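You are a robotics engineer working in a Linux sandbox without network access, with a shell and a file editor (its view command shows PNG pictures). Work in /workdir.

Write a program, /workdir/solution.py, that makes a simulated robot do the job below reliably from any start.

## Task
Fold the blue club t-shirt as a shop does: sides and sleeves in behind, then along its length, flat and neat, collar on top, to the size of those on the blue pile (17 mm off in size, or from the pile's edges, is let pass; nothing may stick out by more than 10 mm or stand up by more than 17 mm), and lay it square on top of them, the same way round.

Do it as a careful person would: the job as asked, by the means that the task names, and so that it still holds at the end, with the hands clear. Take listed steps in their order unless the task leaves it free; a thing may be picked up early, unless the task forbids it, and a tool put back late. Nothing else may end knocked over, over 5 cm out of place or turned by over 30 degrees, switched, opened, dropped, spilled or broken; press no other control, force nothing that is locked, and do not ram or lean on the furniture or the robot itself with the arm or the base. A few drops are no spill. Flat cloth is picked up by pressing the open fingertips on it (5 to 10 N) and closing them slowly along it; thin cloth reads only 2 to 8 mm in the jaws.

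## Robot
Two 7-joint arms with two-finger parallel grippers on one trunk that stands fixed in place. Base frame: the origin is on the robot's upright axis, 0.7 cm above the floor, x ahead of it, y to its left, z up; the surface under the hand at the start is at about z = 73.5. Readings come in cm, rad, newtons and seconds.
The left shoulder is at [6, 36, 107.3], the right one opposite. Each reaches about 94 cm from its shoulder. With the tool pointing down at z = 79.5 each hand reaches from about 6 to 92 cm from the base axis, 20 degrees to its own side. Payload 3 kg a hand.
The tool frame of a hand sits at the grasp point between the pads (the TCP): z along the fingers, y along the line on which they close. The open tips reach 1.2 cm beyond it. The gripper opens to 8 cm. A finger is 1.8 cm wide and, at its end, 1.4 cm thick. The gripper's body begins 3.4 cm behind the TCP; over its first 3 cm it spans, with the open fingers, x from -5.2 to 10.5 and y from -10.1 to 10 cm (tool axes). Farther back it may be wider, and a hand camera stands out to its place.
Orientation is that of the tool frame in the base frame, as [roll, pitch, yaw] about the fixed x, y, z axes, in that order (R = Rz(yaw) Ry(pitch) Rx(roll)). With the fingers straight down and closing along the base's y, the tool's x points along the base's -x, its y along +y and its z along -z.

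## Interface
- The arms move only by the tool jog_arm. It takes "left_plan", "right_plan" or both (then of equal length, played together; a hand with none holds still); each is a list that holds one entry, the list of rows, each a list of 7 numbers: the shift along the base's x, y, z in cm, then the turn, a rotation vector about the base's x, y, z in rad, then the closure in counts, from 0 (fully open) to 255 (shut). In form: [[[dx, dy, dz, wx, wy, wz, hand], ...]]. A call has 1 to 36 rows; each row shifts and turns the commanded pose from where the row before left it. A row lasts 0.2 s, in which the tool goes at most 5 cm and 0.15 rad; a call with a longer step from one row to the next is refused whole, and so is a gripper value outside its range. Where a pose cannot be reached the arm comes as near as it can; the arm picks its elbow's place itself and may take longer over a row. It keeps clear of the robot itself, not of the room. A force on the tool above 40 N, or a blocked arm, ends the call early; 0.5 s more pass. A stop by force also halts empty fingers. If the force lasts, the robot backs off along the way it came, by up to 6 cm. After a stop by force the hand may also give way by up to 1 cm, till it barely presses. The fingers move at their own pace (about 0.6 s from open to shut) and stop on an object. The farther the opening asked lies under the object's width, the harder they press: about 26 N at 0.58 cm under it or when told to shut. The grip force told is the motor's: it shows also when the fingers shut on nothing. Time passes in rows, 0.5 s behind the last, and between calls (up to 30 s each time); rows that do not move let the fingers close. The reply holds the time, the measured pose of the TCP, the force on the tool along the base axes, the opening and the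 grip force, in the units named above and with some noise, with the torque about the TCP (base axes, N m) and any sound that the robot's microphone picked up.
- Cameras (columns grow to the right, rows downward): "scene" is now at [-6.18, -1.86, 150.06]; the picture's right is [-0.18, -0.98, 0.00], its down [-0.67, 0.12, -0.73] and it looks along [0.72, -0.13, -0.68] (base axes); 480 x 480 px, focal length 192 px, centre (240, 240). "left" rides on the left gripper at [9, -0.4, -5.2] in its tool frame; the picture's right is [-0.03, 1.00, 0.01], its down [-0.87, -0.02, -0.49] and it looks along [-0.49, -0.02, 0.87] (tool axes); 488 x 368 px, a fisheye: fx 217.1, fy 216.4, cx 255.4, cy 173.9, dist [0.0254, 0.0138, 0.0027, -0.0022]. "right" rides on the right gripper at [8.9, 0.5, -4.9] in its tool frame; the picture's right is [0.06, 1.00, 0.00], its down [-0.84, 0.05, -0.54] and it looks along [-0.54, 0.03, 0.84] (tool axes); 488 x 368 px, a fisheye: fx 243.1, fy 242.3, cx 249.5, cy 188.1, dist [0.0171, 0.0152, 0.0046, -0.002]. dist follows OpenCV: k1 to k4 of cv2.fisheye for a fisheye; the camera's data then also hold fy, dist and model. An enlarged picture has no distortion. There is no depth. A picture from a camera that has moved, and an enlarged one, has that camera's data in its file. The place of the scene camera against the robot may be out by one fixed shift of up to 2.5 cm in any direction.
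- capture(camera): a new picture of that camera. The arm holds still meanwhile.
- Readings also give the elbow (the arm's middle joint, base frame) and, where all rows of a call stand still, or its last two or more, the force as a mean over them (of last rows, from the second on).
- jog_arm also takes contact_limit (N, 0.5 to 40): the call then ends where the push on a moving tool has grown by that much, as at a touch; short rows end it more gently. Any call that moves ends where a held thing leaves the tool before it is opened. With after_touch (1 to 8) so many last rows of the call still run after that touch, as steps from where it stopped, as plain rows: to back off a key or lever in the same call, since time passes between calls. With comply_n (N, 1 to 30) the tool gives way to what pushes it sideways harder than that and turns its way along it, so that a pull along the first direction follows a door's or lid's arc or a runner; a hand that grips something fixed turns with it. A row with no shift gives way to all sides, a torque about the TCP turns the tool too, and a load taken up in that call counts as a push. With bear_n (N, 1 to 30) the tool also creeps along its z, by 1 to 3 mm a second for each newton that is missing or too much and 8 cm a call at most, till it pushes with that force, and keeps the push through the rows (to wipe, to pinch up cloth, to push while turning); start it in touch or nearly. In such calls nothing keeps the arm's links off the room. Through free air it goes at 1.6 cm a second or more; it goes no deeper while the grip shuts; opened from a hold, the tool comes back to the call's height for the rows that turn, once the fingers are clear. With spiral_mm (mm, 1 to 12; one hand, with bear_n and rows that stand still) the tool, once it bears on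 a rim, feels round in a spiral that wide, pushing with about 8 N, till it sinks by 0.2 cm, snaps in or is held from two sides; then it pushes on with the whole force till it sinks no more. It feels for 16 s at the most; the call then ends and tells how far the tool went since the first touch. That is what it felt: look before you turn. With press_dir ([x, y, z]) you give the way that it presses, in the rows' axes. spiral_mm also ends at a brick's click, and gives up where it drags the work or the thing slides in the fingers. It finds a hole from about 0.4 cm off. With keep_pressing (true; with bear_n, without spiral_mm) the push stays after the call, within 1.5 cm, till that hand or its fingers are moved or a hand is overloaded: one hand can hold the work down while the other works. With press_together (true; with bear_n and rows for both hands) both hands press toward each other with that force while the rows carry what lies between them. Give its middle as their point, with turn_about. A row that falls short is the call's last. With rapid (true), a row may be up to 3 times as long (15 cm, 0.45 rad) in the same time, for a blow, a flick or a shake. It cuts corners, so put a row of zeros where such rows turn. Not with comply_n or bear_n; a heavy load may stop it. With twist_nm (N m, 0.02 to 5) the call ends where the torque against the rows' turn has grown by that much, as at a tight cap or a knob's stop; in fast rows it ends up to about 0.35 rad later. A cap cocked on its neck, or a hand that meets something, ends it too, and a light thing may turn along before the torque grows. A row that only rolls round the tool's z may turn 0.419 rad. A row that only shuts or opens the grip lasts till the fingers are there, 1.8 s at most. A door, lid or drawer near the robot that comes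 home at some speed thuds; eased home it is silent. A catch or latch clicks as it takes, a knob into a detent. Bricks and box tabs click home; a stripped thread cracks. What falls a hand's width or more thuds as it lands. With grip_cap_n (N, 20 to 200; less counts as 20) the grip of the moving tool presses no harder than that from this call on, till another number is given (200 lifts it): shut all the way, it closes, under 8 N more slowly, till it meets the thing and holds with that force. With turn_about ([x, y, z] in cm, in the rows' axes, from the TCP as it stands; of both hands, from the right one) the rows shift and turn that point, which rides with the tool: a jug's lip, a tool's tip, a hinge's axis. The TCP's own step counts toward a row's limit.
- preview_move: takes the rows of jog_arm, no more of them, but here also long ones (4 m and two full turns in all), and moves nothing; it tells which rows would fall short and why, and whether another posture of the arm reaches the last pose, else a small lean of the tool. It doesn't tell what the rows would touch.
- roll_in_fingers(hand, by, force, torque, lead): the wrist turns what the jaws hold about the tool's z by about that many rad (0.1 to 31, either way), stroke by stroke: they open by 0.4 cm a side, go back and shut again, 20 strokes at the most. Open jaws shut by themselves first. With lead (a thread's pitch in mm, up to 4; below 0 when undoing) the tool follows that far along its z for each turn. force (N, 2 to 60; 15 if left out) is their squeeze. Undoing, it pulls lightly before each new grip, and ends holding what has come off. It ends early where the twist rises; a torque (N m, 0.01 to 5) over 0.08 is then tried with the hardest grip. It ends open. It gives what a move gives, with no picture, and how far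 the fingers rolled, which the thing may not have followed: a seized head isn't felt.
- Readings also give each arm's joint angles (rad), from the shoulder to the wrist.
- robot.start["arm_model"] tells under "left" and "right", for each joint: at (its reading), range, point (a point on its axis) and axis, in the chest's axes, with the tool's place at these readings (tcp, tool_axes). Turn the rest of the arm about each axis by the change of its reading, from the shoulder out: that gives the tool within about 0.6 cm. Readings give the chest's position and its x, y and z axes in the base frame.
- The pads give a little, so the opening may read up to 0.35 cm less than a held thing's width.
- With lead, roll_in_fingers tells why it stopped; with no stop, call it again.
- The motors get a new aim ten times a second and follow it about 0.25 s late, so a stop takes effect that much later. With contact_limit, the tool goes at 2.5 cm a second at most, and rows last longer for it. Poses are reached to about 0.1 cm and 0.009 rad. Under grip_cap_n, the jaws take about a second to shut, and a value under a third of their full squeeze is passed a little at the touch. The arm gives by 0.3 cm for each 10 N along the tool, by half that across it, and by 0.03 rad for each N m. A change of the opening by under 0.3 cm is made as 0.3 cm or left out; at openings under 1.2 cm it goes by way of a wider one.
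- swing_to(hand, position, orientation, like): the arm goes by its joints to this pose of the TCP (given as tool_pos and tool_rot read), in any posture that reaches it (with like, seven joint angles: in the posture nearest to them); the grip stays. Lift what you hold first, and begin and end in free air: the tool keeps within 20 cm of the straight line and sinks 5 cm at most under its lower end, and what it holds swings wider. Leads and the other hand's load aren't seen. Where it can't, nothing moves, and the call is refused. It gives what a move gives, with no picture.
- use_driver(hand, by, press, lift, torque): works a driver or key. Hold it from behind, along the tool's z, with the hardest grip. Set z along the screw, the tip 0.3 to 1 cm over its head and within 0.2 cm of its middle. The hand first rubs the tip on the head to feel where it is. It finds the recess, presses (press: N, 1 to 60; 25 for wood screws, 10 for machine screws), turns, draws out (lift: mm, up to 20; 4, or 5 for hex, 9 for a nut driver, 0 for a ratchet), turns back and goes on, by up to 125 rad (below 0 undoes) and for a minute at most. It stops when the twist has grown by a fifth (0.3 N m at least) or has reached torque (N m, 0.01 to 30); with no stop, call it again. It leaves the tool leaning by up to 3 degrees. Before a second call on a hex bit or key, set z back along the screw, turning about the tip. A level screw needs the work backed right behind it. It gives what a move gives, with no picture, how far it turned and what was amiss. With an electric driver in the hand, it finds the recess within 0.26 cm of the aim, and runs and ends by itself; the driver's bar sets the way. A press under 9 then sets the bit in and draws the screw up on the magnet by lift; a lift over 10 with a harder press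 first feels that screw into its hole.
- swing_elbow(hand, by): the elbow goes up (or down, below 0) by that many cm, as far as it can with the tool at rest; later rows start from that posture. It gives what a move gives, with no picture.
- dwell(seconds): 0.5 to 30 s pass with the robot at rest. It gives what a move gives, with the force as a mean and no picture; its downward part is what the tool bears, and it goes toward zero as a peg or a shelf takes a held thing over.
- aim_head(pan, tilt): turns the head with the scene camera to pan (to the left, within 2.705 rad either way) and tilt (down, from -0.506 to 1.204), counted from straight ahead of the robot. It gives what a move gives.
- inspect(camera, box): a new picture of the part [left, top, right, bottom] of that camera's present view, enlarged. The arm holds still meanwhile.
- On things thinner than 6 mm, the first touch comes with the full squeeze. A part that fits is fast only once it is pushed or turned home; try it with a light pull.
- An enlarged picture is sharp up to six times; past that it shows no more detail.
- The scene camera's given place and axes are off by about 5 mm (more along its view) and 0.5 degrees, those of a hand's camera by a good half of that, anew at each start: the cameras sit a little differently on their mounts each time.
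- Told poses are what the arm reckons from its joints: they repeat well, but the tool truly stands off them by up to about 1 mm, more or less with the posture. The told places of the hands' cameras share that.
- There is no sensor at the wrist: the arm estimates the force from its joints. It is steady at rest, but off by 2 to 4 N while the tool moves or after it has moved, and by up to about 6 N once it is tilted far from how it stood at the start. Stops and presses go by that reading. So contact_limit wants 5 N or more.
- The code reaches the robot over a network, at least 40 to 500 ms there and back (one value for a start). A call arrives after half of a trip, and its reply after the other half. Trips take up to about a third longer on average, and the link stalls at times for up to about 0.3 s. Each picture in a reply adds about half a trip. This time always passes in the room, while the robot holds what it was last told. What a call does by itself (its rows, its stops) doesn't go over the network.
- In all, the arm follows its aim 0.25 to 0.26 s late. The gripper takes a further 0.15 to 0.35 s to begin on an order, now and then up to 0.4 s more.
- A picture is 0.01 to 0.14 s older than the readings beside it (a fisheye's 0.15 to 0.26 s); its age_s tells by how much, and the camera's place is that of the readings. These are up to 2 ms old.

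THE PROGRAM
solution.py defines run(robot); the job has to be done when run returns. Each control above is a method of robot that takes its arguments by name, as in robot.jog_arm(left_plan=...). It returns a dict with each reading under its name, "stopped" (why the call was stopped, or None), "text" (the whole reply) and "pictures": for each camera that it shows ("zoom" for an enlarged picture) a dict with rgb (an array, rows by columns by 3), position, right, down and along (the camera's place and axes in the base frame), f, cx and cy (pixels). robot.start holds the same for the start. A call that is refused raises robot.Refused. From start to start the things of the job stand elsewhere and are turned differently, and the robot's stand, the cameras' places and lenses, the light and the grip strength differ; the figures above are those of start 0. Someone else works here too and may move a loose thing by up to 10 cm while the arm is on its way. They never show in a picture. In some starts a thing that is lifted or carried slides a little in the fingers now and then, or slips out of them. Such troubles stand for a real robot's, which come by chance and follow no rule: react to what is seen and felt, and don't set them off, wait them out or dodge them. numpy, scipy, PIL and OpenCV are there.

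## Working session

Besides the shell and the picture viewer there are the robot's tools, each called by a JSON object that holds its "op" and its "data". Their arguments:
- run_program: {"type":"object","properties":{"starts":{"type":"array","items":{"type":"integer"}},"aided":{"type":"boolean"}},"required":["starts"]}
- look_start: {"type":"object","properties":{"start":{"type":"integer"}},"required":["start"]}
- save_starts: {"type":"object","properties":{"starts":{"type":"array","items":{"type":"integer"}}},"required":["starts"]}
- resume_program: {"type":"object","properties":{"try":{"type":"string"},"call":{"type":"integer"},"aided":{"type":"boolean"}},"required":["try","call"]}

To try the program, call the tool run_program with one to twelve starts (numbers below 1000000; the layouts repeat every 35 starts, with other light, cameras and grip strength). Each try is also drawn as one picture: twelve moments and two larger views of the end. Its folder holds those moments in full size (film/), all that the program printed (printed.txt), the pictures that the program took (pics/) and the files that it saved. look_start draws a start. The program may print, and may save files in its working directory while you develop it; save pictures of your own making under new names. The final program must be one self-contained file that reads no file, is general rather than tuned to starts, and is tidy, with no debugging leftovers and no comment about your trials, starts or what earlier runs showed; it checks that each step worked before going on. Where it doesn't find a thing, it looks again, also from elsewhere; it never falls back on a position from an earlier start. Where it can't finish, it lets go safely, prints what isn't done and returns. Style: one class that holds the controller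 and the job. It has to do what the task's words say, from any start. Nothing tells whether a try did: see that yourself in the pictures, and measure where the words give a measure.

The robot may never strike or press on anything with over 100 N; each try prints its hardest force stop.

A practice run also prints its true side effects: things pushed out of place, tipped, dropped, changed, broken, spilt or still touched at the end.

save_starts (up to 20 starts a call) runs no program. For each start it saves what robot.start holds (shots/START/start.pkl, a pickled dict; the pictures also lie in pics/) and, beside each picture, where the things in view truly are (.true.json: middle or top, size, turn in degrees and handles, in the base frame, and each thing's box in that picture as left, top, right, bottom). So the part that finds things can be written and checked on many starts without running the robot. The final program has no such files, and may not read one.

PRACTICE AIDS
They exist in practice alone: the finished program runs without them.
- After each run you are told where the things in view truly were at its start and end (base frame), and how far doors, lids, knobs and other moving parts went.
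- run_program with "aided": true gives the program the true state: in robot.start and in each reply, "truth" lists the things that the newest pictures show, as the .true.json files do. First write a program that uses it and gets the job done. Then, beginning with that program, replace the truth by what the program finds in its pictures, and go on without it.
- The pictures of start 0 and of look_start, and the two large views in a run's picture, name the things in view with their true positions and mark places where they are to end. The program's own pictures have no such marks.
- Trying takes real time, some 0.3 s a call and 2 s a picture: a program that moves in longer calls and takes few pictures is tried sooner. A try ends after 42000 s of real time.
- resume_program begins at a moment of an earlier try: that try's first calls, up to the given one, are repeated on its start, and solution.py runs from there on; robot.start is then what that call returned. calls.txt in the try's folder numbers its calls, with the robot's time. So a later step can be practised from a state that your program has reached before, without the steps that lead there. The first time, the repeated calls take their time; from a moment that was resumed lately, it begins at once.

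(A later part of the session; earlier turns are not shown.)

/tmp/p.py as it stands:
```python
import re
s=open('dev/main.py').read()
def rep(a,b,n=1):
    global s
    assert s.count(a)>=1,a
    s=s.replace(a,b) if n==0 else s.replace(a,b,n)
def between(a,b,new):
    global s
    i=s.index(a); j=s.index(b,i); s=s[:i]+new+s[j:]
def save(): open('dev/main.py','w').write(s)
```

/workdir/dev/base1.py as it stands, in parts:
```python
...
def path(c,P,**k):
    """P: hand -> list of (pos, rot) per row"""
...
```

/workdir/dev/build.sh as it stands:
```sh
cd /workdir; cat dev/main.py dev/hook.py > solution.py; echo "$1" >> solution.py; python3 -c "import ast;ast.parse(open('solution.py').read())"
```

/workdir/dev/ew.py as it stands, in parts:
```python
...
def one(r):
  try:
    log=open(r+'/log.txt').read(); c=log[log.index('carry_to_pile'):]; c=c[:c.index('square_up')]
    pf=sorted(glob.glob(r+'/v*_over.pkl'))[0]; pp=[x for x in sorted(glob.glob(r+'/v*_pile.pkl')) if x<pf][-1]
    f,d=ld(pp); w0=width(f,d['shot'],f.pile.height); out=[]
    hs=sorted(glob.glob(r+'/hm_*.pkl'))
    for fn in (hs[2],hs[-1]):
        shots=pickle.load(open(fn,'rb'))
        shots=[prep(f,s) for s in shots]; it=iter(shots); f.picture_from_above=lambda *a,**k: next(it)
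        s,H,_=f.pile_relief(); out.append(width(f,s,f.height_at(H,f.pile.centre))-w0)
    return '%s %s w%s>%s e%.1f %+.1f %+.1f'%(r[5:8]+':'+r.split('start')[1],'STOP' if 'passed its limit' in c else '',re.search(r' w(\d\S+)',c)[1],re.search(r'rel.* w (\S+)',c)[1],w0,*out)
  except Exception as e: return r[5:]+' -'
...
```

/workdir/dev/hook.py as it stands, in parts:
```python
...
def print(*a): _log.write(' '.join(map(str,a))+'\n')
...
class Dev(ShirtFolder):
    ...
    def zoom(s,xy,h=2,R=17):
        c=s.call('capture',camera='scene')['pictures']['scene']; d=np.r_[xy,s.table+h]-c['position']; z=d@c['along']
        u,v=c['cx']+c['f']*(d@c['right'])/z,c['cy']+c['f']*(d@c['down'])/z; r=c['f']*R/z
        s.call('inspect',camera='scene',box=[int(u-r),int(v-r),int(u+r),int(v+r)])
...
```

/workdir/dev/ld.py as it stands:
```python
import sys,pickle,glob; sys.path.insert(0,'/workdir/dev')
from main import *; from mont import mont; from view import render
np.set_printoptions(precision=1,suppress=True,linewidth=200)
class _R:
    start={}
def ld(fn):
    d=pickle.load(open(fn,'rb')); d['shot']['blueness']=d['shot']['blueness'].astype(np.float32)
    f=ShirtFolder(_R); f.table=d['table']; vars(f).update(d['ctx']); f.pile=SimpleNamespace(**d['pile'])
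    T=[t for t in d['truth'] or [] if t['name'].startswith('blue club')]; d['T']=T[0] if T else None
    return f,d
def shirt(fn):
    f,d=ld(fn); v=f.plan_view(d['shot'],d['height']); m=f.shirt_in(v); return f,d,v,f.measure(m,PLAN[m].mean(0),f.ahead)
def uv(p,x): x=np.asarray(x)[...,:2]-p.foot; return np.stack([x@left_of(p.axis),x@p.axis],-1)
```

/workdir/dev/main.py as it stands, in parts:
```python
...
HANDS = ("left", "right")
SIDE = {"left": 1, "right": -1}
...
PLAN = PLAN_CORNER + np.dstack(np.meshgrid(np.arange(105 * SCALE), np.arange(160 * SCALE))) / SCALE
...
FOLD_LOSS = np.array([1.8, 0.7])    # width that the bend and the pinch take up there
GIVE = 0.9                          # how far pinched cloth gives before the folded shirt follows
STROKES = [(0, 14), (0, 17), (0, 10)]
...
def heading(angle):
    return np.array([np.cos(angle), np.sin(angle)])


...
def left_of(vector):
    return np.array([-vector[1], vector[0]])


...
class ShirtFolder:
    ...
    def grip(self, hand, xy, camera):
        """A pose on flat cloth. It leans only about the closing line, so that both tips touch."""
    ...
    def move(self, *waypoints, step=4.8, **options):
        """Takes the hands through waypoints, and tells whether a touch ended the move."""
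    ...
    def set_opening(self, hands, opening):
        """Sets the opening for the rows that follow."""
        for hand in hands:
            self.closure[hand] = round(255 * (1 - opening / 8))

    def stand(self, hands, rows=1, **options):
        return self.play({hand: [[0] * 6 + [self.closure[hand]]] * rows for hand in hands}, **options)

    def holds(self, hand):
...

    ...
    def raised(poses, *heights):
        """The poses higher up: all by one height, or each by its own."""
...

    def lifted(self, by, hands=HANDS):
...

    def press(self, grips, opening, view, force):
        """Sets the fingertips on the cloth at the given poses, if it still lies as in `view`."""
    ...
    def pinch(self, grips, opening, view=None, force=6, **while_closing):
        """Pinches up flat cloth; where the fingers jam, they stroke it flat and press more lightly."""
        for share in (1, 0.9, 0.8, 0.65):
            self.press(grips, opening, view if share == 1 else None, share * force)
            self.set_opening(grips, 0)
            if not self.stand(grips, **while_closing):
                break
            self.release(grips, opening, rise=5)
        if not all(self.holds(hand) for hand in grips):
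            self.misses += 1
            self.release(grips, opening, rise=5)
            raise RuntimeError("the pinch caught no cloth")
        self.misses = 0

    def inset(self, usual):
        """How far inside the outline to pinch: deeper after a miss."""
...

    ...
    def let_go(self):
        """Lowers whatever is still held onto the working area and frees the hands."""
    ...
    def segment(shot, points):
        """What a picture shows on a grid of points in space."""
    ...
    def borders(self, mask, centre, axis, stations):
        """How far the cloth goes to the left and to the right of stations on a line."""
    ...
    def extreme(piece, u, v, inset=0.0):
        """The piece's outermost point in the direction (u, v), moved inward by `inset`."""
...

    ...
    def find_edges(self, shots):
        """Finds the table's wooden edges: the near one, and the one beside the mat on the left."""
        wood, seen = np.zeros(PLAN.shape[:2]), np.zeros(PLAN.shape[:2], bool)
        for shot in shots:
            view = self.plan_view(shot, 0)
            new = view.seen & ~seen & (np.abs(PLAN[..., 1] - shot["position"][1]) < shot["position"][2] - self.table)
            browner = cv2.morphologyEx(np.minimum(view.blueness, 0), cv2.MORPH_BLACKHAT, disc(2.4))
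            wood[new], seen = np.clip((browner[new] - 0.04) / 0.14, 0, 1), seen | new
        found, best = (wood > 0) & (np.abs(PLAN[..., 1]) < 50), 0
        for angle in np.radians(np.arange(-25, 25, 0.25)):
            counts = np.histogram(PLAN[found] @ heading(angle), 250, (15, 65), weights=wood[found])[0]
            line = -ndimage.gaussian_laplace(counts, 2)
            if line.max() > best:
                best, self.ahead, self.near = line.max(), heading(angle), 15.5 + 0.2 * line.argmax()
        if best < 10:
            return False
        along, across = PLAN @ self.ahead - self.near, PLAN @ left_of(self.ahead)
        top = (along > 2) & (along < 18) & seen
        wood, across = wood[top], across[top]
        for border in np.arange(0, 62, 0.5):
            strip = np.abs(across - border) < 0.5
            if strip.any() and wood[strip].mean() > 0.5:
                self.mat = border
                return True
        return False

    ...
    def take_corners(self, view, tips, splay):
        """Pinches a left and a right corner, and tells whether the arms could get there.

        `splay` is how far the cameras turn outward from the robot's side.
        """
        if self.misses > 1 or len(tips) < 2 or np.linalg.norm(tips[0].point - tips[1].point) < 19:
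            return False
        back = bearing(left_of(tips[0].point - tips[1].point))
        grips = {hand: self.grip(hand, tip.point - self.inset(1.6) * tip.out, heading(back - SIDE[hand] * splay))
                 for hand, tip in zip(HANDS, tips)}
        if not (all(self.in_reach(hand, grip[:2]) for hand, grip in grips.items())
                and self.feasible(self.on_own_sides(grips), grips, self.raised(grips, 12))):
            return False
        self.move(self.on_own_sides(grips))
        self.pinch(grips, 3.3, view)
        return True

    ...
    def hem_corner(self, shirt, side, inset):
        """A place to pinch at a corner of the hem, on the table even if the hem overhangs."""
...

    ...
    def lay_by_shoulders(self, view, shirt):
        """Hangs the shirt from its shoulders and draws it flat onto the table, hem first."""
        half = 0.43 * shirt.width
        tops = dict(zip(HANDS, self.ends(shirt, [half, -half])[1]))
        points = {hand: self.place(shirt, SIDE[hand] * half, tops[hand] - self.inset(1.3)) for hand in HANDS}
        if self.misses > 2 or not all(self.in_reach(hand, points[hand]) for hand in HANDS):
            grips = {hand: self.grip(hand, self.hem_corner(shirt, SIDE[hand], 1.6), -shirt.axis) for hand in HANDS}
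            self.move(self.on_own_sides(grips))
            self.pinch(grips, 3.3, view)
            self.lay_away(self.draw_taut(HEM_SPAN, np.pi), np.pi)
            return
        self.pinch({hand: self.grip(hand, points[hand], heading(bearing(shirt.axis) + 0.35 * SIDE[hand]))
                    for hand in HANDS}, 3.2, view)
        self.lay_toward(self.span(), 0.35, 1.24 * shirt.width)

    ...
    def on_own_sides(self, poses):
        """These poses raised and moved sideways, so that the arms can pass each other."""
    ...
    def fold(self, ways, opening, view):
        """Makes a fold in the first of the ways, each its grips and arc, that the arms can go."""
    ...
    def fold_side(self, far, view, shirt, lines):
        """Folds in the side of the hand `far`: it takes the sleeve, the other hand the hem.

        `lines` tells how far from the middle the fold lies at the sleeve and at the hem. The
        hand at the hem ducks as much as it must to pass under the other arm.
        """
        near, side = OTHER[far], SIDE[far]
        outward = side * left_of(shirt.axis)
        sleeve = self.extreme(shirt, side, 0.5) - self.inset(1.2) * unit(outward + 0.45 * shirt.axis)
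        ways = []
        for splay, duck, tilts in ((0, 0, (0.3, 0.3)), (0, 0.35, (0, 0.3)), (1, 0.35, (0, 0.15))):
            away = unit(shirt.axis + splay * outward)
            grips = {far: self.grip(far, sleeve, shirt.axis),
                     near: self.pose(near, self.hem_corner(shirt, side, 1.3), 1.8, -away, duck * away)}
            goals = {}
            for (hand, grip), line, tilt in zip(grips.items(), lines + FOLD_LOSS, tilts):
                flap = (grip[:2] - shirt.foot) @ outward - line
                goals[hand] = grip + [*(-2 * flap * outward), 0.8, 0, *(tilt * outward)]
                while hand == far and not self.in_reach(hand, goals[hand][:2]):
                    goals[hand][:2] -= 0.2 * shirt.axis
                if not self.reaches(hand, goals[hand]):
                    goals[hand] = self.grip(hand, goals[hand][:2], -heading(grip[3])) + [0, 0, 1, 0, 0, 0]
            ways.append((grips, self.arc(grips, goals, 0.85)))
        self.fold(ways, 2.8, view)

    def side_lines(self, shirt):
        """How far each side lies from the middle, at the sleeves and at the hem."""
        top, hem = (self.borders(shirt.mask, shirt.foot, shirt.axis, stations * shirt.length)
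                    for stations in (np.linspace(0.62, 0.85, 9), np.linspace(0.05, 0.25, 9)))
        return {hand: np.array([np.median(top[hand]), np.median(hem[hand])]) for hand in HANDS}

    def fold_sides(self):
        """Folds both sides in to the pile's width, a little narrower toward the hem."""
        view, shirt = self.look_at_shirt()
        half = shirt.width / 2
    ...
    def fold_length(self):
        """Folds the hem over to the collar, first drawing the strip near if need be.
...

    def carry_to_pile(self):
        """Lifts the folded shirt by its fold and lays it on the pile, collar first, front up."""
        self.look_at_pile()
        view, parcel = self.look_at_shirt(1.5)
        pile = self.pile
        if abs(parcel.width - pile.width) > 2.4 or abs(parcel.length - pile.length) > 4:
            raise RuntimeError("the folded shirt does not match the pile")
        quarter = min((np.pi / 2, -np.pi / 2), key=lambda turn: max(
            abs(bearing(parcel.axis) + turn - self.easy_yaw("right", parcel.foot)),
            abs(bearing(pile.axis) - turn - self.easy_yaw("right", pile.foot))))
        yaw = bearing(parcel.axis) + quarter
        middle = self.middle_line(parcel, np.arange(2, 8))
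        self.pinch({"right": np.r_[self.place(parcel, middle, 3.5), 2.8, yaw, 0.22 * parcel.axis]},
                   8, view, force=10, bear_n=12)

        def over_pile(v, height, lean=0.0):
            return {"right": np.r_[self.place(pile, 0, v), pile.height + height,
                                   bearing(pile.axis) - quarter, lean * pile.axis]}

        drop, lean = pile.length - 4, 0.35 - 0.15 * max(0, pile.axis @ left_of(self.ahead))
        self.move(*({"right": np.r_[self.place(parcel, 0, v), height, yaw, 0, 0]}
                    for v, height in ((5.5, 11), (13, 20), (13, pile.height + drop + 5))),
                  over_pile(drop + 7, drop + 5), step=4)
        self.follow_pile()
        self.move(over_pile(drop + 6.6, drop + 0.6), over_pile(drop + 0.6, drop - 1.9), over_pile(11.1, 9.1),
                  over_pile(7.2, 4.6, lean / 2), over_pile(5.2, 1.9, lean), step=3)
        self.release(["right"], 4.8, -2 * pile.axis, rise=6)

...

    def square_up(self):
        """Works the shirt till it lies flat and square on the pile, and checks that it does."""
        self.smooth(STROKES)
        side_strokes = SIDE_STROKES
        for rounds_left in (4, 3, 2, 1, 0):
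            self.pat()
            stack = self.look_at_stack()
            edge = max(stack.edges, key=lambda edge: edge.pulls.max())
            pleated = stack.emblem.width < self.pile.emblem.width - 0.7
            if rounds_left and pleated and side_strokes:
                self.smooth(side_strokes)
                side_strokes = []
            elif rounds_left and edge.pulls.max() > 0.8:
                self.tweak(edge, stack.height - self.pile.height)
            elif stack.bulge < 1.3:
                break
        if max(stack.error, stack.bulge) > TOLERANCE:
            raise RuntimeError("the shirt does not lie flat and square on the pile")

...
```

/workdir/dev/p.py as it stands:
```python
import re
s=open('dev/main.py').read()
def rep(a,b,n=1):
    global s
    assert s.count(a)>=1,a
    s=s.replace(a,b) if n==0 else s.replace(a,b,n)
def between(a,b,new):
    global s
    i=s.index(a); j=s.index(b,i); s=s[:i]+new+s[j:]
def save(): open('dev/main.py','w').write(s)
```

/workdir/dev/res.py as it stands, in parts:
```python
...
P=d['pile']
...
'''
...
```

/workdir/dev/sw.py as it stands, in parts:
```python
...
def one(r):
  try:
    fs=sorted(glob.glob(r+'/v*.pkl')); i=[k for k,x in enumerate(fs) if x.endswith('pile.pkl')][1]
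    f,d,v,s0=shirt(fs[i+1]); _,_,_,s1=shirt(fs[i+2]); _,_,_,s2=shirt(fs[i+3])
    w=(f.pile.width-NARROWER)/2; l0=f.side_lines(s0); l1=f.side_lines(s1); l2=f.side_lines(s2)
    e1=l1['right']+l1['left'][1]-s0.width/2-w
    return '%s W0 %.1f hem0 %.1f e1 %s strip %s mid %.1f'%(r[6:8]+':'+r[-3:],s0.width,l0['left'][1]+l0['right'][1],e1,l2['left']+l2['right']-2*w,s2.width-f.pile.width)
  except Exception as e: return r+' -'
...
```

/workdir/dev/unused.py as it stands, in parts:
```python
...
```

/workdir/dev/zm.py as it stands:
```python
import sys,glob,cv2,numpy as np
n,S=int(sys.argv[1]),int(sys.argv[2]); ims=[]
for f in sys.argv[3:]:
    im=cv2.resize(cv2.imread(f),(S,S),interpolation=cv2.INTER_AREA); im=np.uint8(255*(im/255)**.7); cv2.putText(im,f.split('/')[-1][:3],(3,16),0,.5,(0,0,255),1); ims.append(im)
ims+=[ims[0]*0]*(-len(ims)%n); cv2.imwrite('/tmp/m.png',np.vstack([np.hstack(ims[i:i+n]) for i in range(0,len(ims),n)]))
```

View /tmp/m.png

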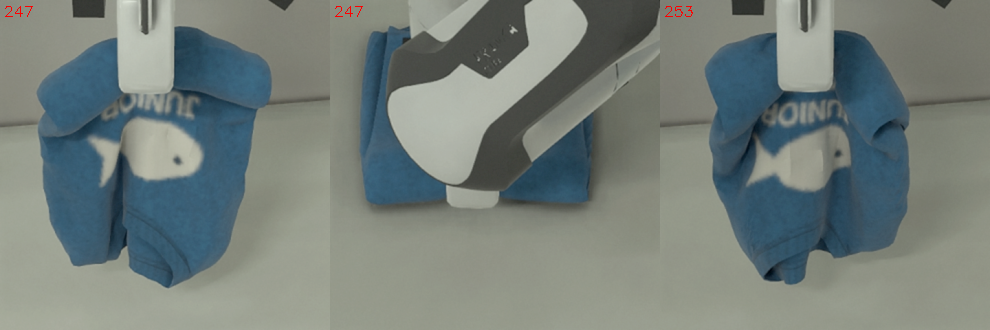

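```bash
cd /workdir; cat > /tmp/t.py <<'E'
import sys,re; sys.path.insert(0,'/workdir/dev')
from ld import *
from multiprocessing import Pool
def one(r):
  try:
    log=open(r+'/log.txt').read(); c=log[log.index('carry_to_pile'):]; c=c[:c.index('square_up')]
    w=float(re.search(r'rel.* w (\S+)',c)[1])
    fs=sorted(glob.glob(r+'/v*.pkl')); i=[k for k,x in enumerate(fs) if x.endswith('pile.pkl')]
    f,d,v,s0=shirt(fs[i[1]+1]); _,_,_,st=shirt(fs[i[2]-1]); _,_,_,p=shirt(fs[i[2]+1])
    tips=[s0.length-uv(s0,f.extreme(s0,k,.5))[1] for k in(1,-1)]
    P=uv(s0,PLAN[s0.mask]); cuff=[s0.length-P[P[:,0]*k>s0.width/2+2,1].min() for k in(1,-1)]
    l,rr=f.borders(p.mask,p.foot,p.axis,np.arange(2,6)).values()
    return [int(r.split('start')[1]),w,p.length,np.mean(l+rr),st.width,np.mean(tips),np.mean(cuff),p.length-np.mean(cuff)]
  except Exception as e: return None
with Pool(8) as P: R=np.array([x for x in P.map(one,sorted(glob.glob('/workdir/runs/05[0457]_*')+glob.glob('/workdir/runs/04[89]_*'))) if x])
np.set_printoptions(precision=2); R=R[R[:,1].argsort()]
print('n w L Wfold strip tip cuff gap',len(R)); print(R[:8]); print(R.mean(0),R.std(0)); print(np.corrcoef(R.T)[1])
E
python3 /tmp/t.py; python3 dev/view.py 4 330 runs/057_start173/v14_shirt.pkl $(for n in 055_start143 057_start174 057_start167; do ls runs/$n/v*.pkl | grep -B3 over.pkl | head -1; done)
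```

```text
n w L Wfold strip tip cuff gap 53
[[132.     0.48  20.86  17.05  16.7    9.43  18.08   2.78]
 [103.     0.51  21.32  17.58  16.8   10.12  18.28   3.04]
 [129.     0.51  21.3   18.5   17.6    9.65  18.29   3.01]
 [152.     0.51  21.2   18.52  18.1   10.11  18.44   2.76]
 [173.     0.51  21.8   18.65  18.1    9.79  18.32   3.48]
 [133.     0.61  21.42  18.83  17.6   10.86  18.91   2.51]
 [127.     0.66  21.3   17.88  17.2   10.05  18.13   3.17]
 [132.     0.66  20.5   18.75  18.7    9.58  18.05   2.45]]
[136.79   0.8   21.12  17.87  17.3   10.13  18.2    2.92] [24.05  0.15  0.36  0.68  0.65  0.54  0.36  0.41]
[ 0.1   1.   -0.1  -0.06 -0.06  0.39  0.17 -0.24]
```

View /tmp/m.png

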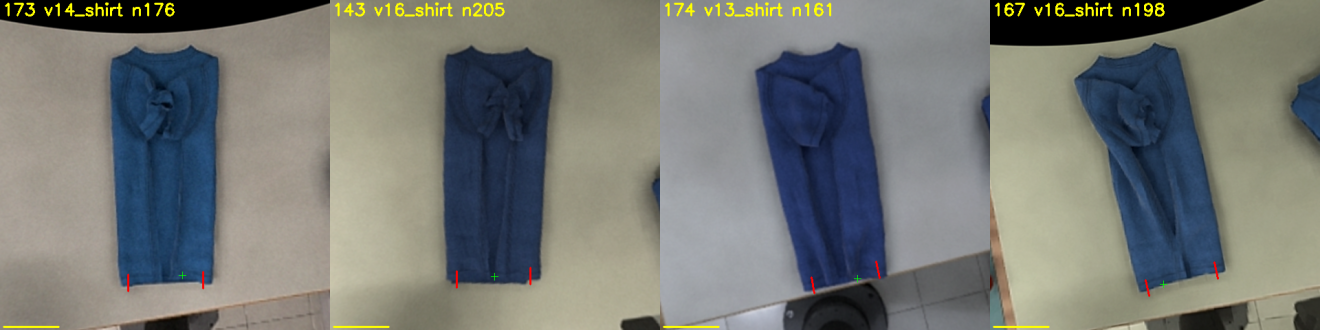

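```bash
cd /workdir; cat > dev/sl.py <<'E'
# the folded-in sleeves of each run, with the width of the carry pinch
import sys,re; sys.path.insert(0,'/workdir/dev')
from ld import *
from multiprocessing import Pool
def one(r):
  try:
    log=open(r+'/log.txt').read(); w=re.search(r'rel.* w (\S+)',log[log.index('carry_to_pile'):])[1]
    fs=sorted(glob.glob(r+'/v*.pkl')); i=[k for k,x in enumerate(fs) if x.endswith('pile.pkl')]
    f,d,v,s=shirt(fs[i[2]-1]); U,V=np.meshgrid(np.linspace(10,-10,150),s.length-np.linspace(0,23,172))
    g=s.foot+U[...,None]*left_of(s.axis)+V[...,None]*s.axis; b=f.segment(d['shot'],np.insert(g,2,f.table+1,axis=2)); B=b.brightness
    im=cv2.cvtColor(np.uint8((140+380*(B-np.median(B[b.cloth]))).clip(0,255)),8); cv2.putText(im,r.split('start')[1]+' '+w,(35,168),0,.5,(0,0,255),1); return im
  except Exception as e: return None
with Pool(8) as P: ims=[x for x in P.map(one,sys.argv[1:]) if x is not None]
ims+=[ims[0]*0]*(-len(ims)%9); cv2.imwrite('/tmp/m.png',np.vstack([np.hstack(ims[i:i+9]) for i in range(0,len(ims),9)]))
E
python3 dev/sl.py runs/057_start173 runs/055_start143 runs/050_start12[28] runs/057_start166 runs/055_start1{52,48,54} runs/050_start129 runs/057_start1{63,65,67,68,69,70,71,72,74} runs/055_start1{45,53,57,59,38,44} runs/054_start13[0-2]
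```

```text
(no output)
```

View /tmp/m.png

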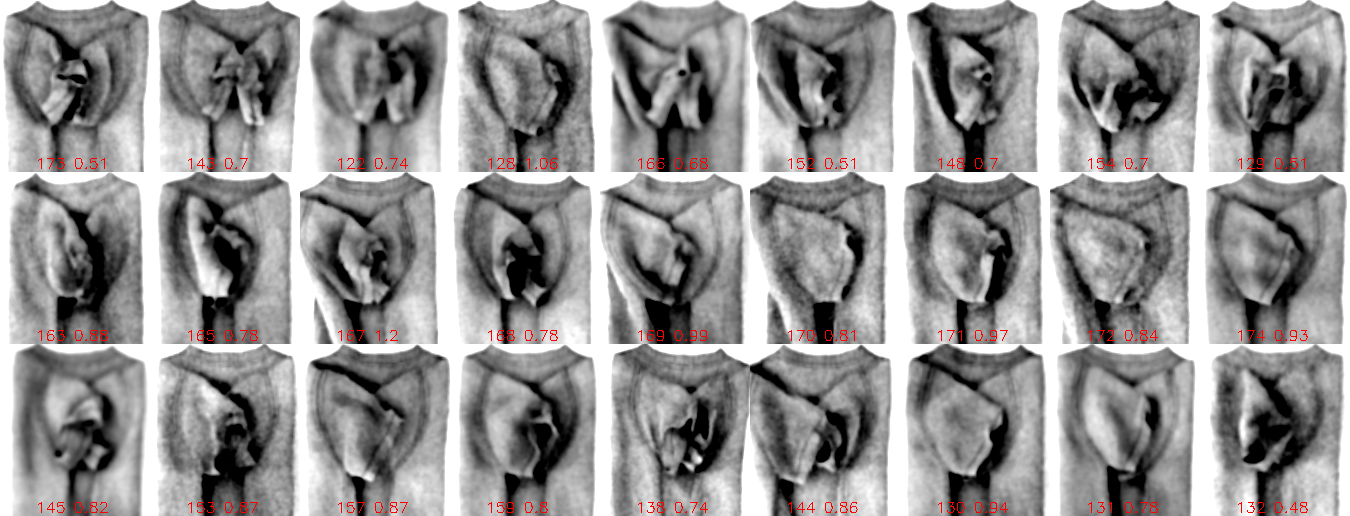

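```bash
cd /workdir; python3 - <<'E'
exec(open('dev/p.py').read())
between('''        """Pinches up flat cloth; where the fingers jam''','''        if not all(self.holds(hand) for hand in grips):
            self.misses''','''        """Pinches up flat cloth; fingers that a jolt has halted are pressed on again."""
        self.press(grips, opening, view, force)
        for _ in range(3):
            self.set_opening(grips, 0)
            if not self.stand(grips, **while_closing):
                break
            for hand in grips:
                self.set_opening([hand], min(self.state[f"{hand}_gripper_width"], opening))
            self.stand(grips, rows=5, bear_n=force)
''')
rep('''        self.fold(ways, 2.8, view)
''','''        self.fold(ways, 2.8, view)
        self.wipe_cuff(far, goals[far][:2] - 2 * shirt.axis, outward)

    def wipe_cuff(self, hand, cuff, outward):
        """Lays flat the cuff that the pinch has left standing, so that the sleeves overlap."""
        end = self.raised({hand: self.grip(hand, cuff - 4 * outward, outward)}, CUFF_CLEARANCE[hand])
        start = {hand: end[hand] + [*(8.5 * outward), 0, 0, 0, 0]}
        self.move(self.raised(start, 6))
        self.move(start, end, self.raised(end, 6), step=1.5)
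        self.move(self.on_own_sides(end))
''')
rep('''GIVE = 0.9 ''','''CUFF_CLEARANCE = {"right": 1.2, "left": 1.6}    # the left sleeve lies on the right one
GIVE = 0.9 ''')
save()
E
grep -B3 -A9 -m1 "^fold_side" runs/057_start173/log.txt | cut -c1-110; ls runs/057_start173/v*pile.pkl
python3 dev/res.py runs/057_start173/v10_pile.pkl <<'E'
w=d.wipe_cuff
def wipe(h,c,o):
    d.zoom(c,1,11); w(h,c,o); d.zoom(c,1,11)
d.wipe_cuff=wipe
d.fold_sides(); d.fold_length(); d.EXTRA=True; d.carry_to_pile(); d.EXTRA=False; d.square_up(); d.let_go()
E
```

```text
    relief 2  n127 mid 0.9 med 1.0 max 1.8 []
    pile 132 c[ 53.2 -41. ] a19.9 L21.9 W18.3 h3.30 e[ 51.5 -40.8] ea20.1
    look 137 c[58.9  0.1] a2.1 L43.3 W31.8 area 1461 flat/sl 1 0.659 0.628 off -1.0 open None 
fold_side n137 t245 real2145 right
    pinch 145 diff 0.05 r [ 71.3 -21.2   1.5] lean0.01 F5 w0.24 l [ 39.3 -15.2   1.4] lean0.00 F5 w0.27 dt 13.
    look 153 c[58.4  3.4] a1.9 L42.7 W24.5 area 1115 flat/sl 0 0.730 0.496 off 2.2 open None 
fold_side n153 t282 real2605 left
    pinch 161 diff 0.02 l [69.3 23.2  1.4] lean0.01 F5 w0.24 r [37.6 13.6  1.5] lean0.01 F6 w0.22 dt 14.6
      swing 167 left [-0.3  0.4  0.5  2.  -0.2  0.8 -2.3]
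      swing 169 right [-0.1 -0.2  0.7  2.5  0.1  0.7 -1. ]
    look 173 c[58.5  0. ] a0.8 L42.9 W18.2 area 781 flat/sl 0 0.467 0.499 off -1.3 open None 
fold_length n173 t326 real3015
    look 176 c[58.5  0. ] a0.7 L42.9 W18.1 area 779 flat/sl 0 0.474 0.500 off -1.3 open None 
runs/057_start173/v01_pile.pkl
runs/057_start173/v10_pile.pkl
runs/057_start173/v15_pile.pkl
```

```bash
cd /workdir; python3 - <<'E'
exec(open('dev/p.py').read())
between('''        """Pinches up flat cloth; fingers that a jolt''','''        if not all(self.holds(hand) for hand in grips):
            self.misses''','''        self.press(grips, opening, view, force)
        self.set_opening(grips, 0)
        for _ in range(3):
            if not self.stand(grips, **while_closing):
                break
''')
save()
E
cat > dev/b64.txt <<'E'
w=d.wipe_cuff
def wipe(h,c,o):
    d.zoom(c,1,11); w(h,c,o); d.zoom(c,1,11)
d.wipe_cuff=wipe
d.fold_sides(); d.fold_length(); d.EXTRA=True; d.carry_to_pile(); d.EXTRA=False; d.square_up(); d.let_go()
E
python3 dev/res.py runs/057_start173/v10_pile.pkl < dev/b64.txt
```

```text
(no output)
```

{"op": "resume_program", "data": {"try": "057_start173", "call": 132}}

```text
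start 173: the program ran to its end; ended at 497 s after 140 calls; force stops 0; side effects: none; picture: runs/064_start173/film.png
truly, at the start (base frame, cm): blue club t-shirt middle [57.6, 6.7, 76.5], its own corners (two of the hem, then the upper outer ends) [[59.4, 6.0, 74.1], [56.3, 11.8, 74.1], [54.2, 15.5, 74.5], [63.9, -0.9, 74.0]], the middle of its top edge [58.1, 18.2, 74.1], 24% lying open; folded club t-shirt middle [53.3, -40.9, 76.9]; folded club t-shirt middle [53.0, -41.7, 74.9]; pink leader spool middle [48.8, 43.1, 75.8], turned -71.0 degrees; red spare spool middle [40.2, 44.3, 75.8], turned -41.0 degrees; blue washer tub middle [34.3, 41.6, 75.9], turned -99.0 degrees; green cleaner bottle middle [54.4, 54.7, 78.5], turned -36.0 degrees
truly, at the end (base frame, cm): blue club t-shirt middle [52.2, -41.2, 78.0], its own corners (two of the hem, then the upper outer ends) [[61.1, -33.2, 78.2], [61.6, -39.6, 78.0], [52.7, -36.1, 78.2], [55.0, -43.2, 78.8]], the middle of its top edge [63.6, -38.6, 77.9], 27% lying open; folded club t-shirt middle [53.2, -41.0, 76.3]; folded club t-shirt middle [52.9, -41.7, 74.7]; pink leader spool middle [48.8, 43.1, 75.8], turned -71.0 degrees; green cleaner bottle middle [54.4, 54.7, 78.5], turned -36.0 degrees; red spare spool middle [40.2, 44.3, 75.8], turned -41.0 degrees; white swab tube middle [59.0, 59.1, 77.5], turned -92.0 degrees; amber oil dropper middle [47.5, 58.6, 78.2], turned -112.0 degrees; purple wax stick middle [41.6, 54.1, 76.7], turned -65.0 degrees; blue washer tub middle [34.3, 41.6, 75.9], turned -99.0 degrees; yellow grease jar middle [35.4, 57.2, 75.9], turned -66.0 degrees; orange bearing carton middle [29.1, 51.1, 76.0], turned -75.0 degrees
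```

```bash
cd /workdir; grep -v "swing\|truth" runs/064*/log.txt | cut -c1-110; python3 dev/zm.py 6 250 runs/064*/pics/*zoom.png
```

```text
    look 5 c[58.9  0.2] a2.2 L43.2 W31.8 area 1460 flat/sl 1 0.658 0.631 off -1.0 open None 
fold_side n5 t245 real7 right
    pinch 13 diff 0.05 r [ 71.3 -21.2   1.5] lean0.01 F4 w0.24 l [ 39.2 -15.2   1.4] lean0.00 F6 w0.27 dt 13.1
    look 28 c[58.5  3.2] a2.8 L42.9 W25.0 area 1125 flat/sl 0 0.709 0.492 off 2.2 open None 
fold_side n28 t289 real173 left
    pinch 36 diff 0.02 l [69.4 23.   1.4] lean0.00 F5 w0.24 r [37.7 13.3  1.5] lean0.00 F6 w0.24 dt 9.1
    look 54 c[58.5 -0.1] a2.2 L42.9 W18.2 area 772 flat/sl 0 0.445 0.503 off -1.2 open None 
fold_length n54 t337 real366
    look 57 c[58.5 -0.2] a1.6 L42.9 W18.2 area 772 flat/sl 0 0.458 0.491 off -1.4 open None 
    pinch 65 diff 0.03 l [37.2  5.9  1.7] lean0.20 F3 w0.22 r [37.9 -7.3  2. ] lean0.20 F4 w0.27 dt 9.2
carry_to_pile n69 t363 real493
    pile 73 c[ 53.2 -41. ] a20.0 L21.8 W18.3 h3.30 e[ 51.5 -40.8] ea29.0
    look 78 c[68.8 -0. ] a0.8 L21.1 W18.6 area 377 flat/sl 0 0.455 0.452 off -4.5 open None 
    pinch 84 diff 0.01 r [62.3  0.   1.8] lean0.23 F13 w0.86 dt 14.3
    over: emblem moved (array([-0.1, -0.1]), np.float64(0.99)) hang None
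    rel [-0.1  5.2] w 0.81
square_up n92 t407 real874
    relief 1  n115 mid 5.5 med 5.2 max 5.8 []
    stack 115 L+0.2-1.0 R+0.1+0.0 F-0.3-1.5 C+0.7+0.7 p1.2 bulge 0.5 e+0.1
tweak n115 t449 real1152 2.0000000000000036
    rel [2.4 0.8] w 0.19
    relief 2  n134 mid 5.5 med 5.1 max 5.7 []
    stack 134 L-0.3-0.4 R+0.0-0.2 F+0.2-0.2 C+0.6+0.3 p0.2 bulge 0.5 e+0.1
let_go n134 t489 real1407
end n138 t496 real1411
```

View /tmp/m.png

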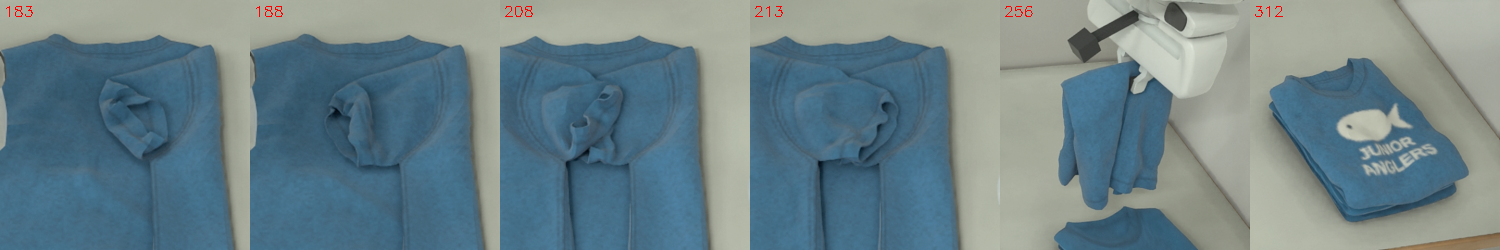

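```bash
cd /workdir; python3 - <<'E'
exec(open('dev/p.py').read())
rep('{"right": 1.2, "left": 1.6}','{"right": 0.85, "left": 1.45}')
rep('cuff - 4 * outward','cuff - 4.5 * outward')
rep('[*(8.5 * outward)','[*(9.5 * outward)')
rep('''        self.move(start, end, self.raised(end, 6), step=1.5)
        self.move(self.on_own_sides(end))
''','''        try:
            self.move(start, end, step=1.5)
        finally:
            self.move(self.lifted(6, [hand]), self.on_own_sides(end))
''')
rep('''            new = view.seen & ~seen & (np.abs(PLAN[..., 1] - shot["position"][1]) < shot["position"][2] - self.table)
''','''            steep = np.abs(PLAN[..., 1] - shot["position"][1]) < shot["position"][2] - self.table
            new = view.seen & steep & ~seen
''')
rep('''        grips = {hand: self.grip(hand, tip.point - self.inset(1.6) * tip.out, heading(back - SIDE[hand] * splay))
                 for hand, tip in zip(HANDS, tips)}
''','''        grips = {hand: self.grip(hand, tip.point - self.inset(1.6) * tip.out,
                                 heading(back - SIDE[hand] * splay)) for hand, tip in zip(HANDS, tips)}
''')
rep('''            grips = {hand: self.grip(hand, self.hem_corner(shirt, SIDE[hand], 1.6), -shirt.axis) for hand in HANDS}
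''','''            grips = {hand: self.grip(hand, self.hem_corner(shirt, SIDE[hand], 1.6), -shirt.axis)
                     for hand in HANDS}
''')
save()
E
python3 dev/unused.py dev/main.py; cp dev/main.py dev/main_065.py; sh dev/build.sh "Dev.REAL=8000"
```

```text
once: ['__init__']
long: []
```

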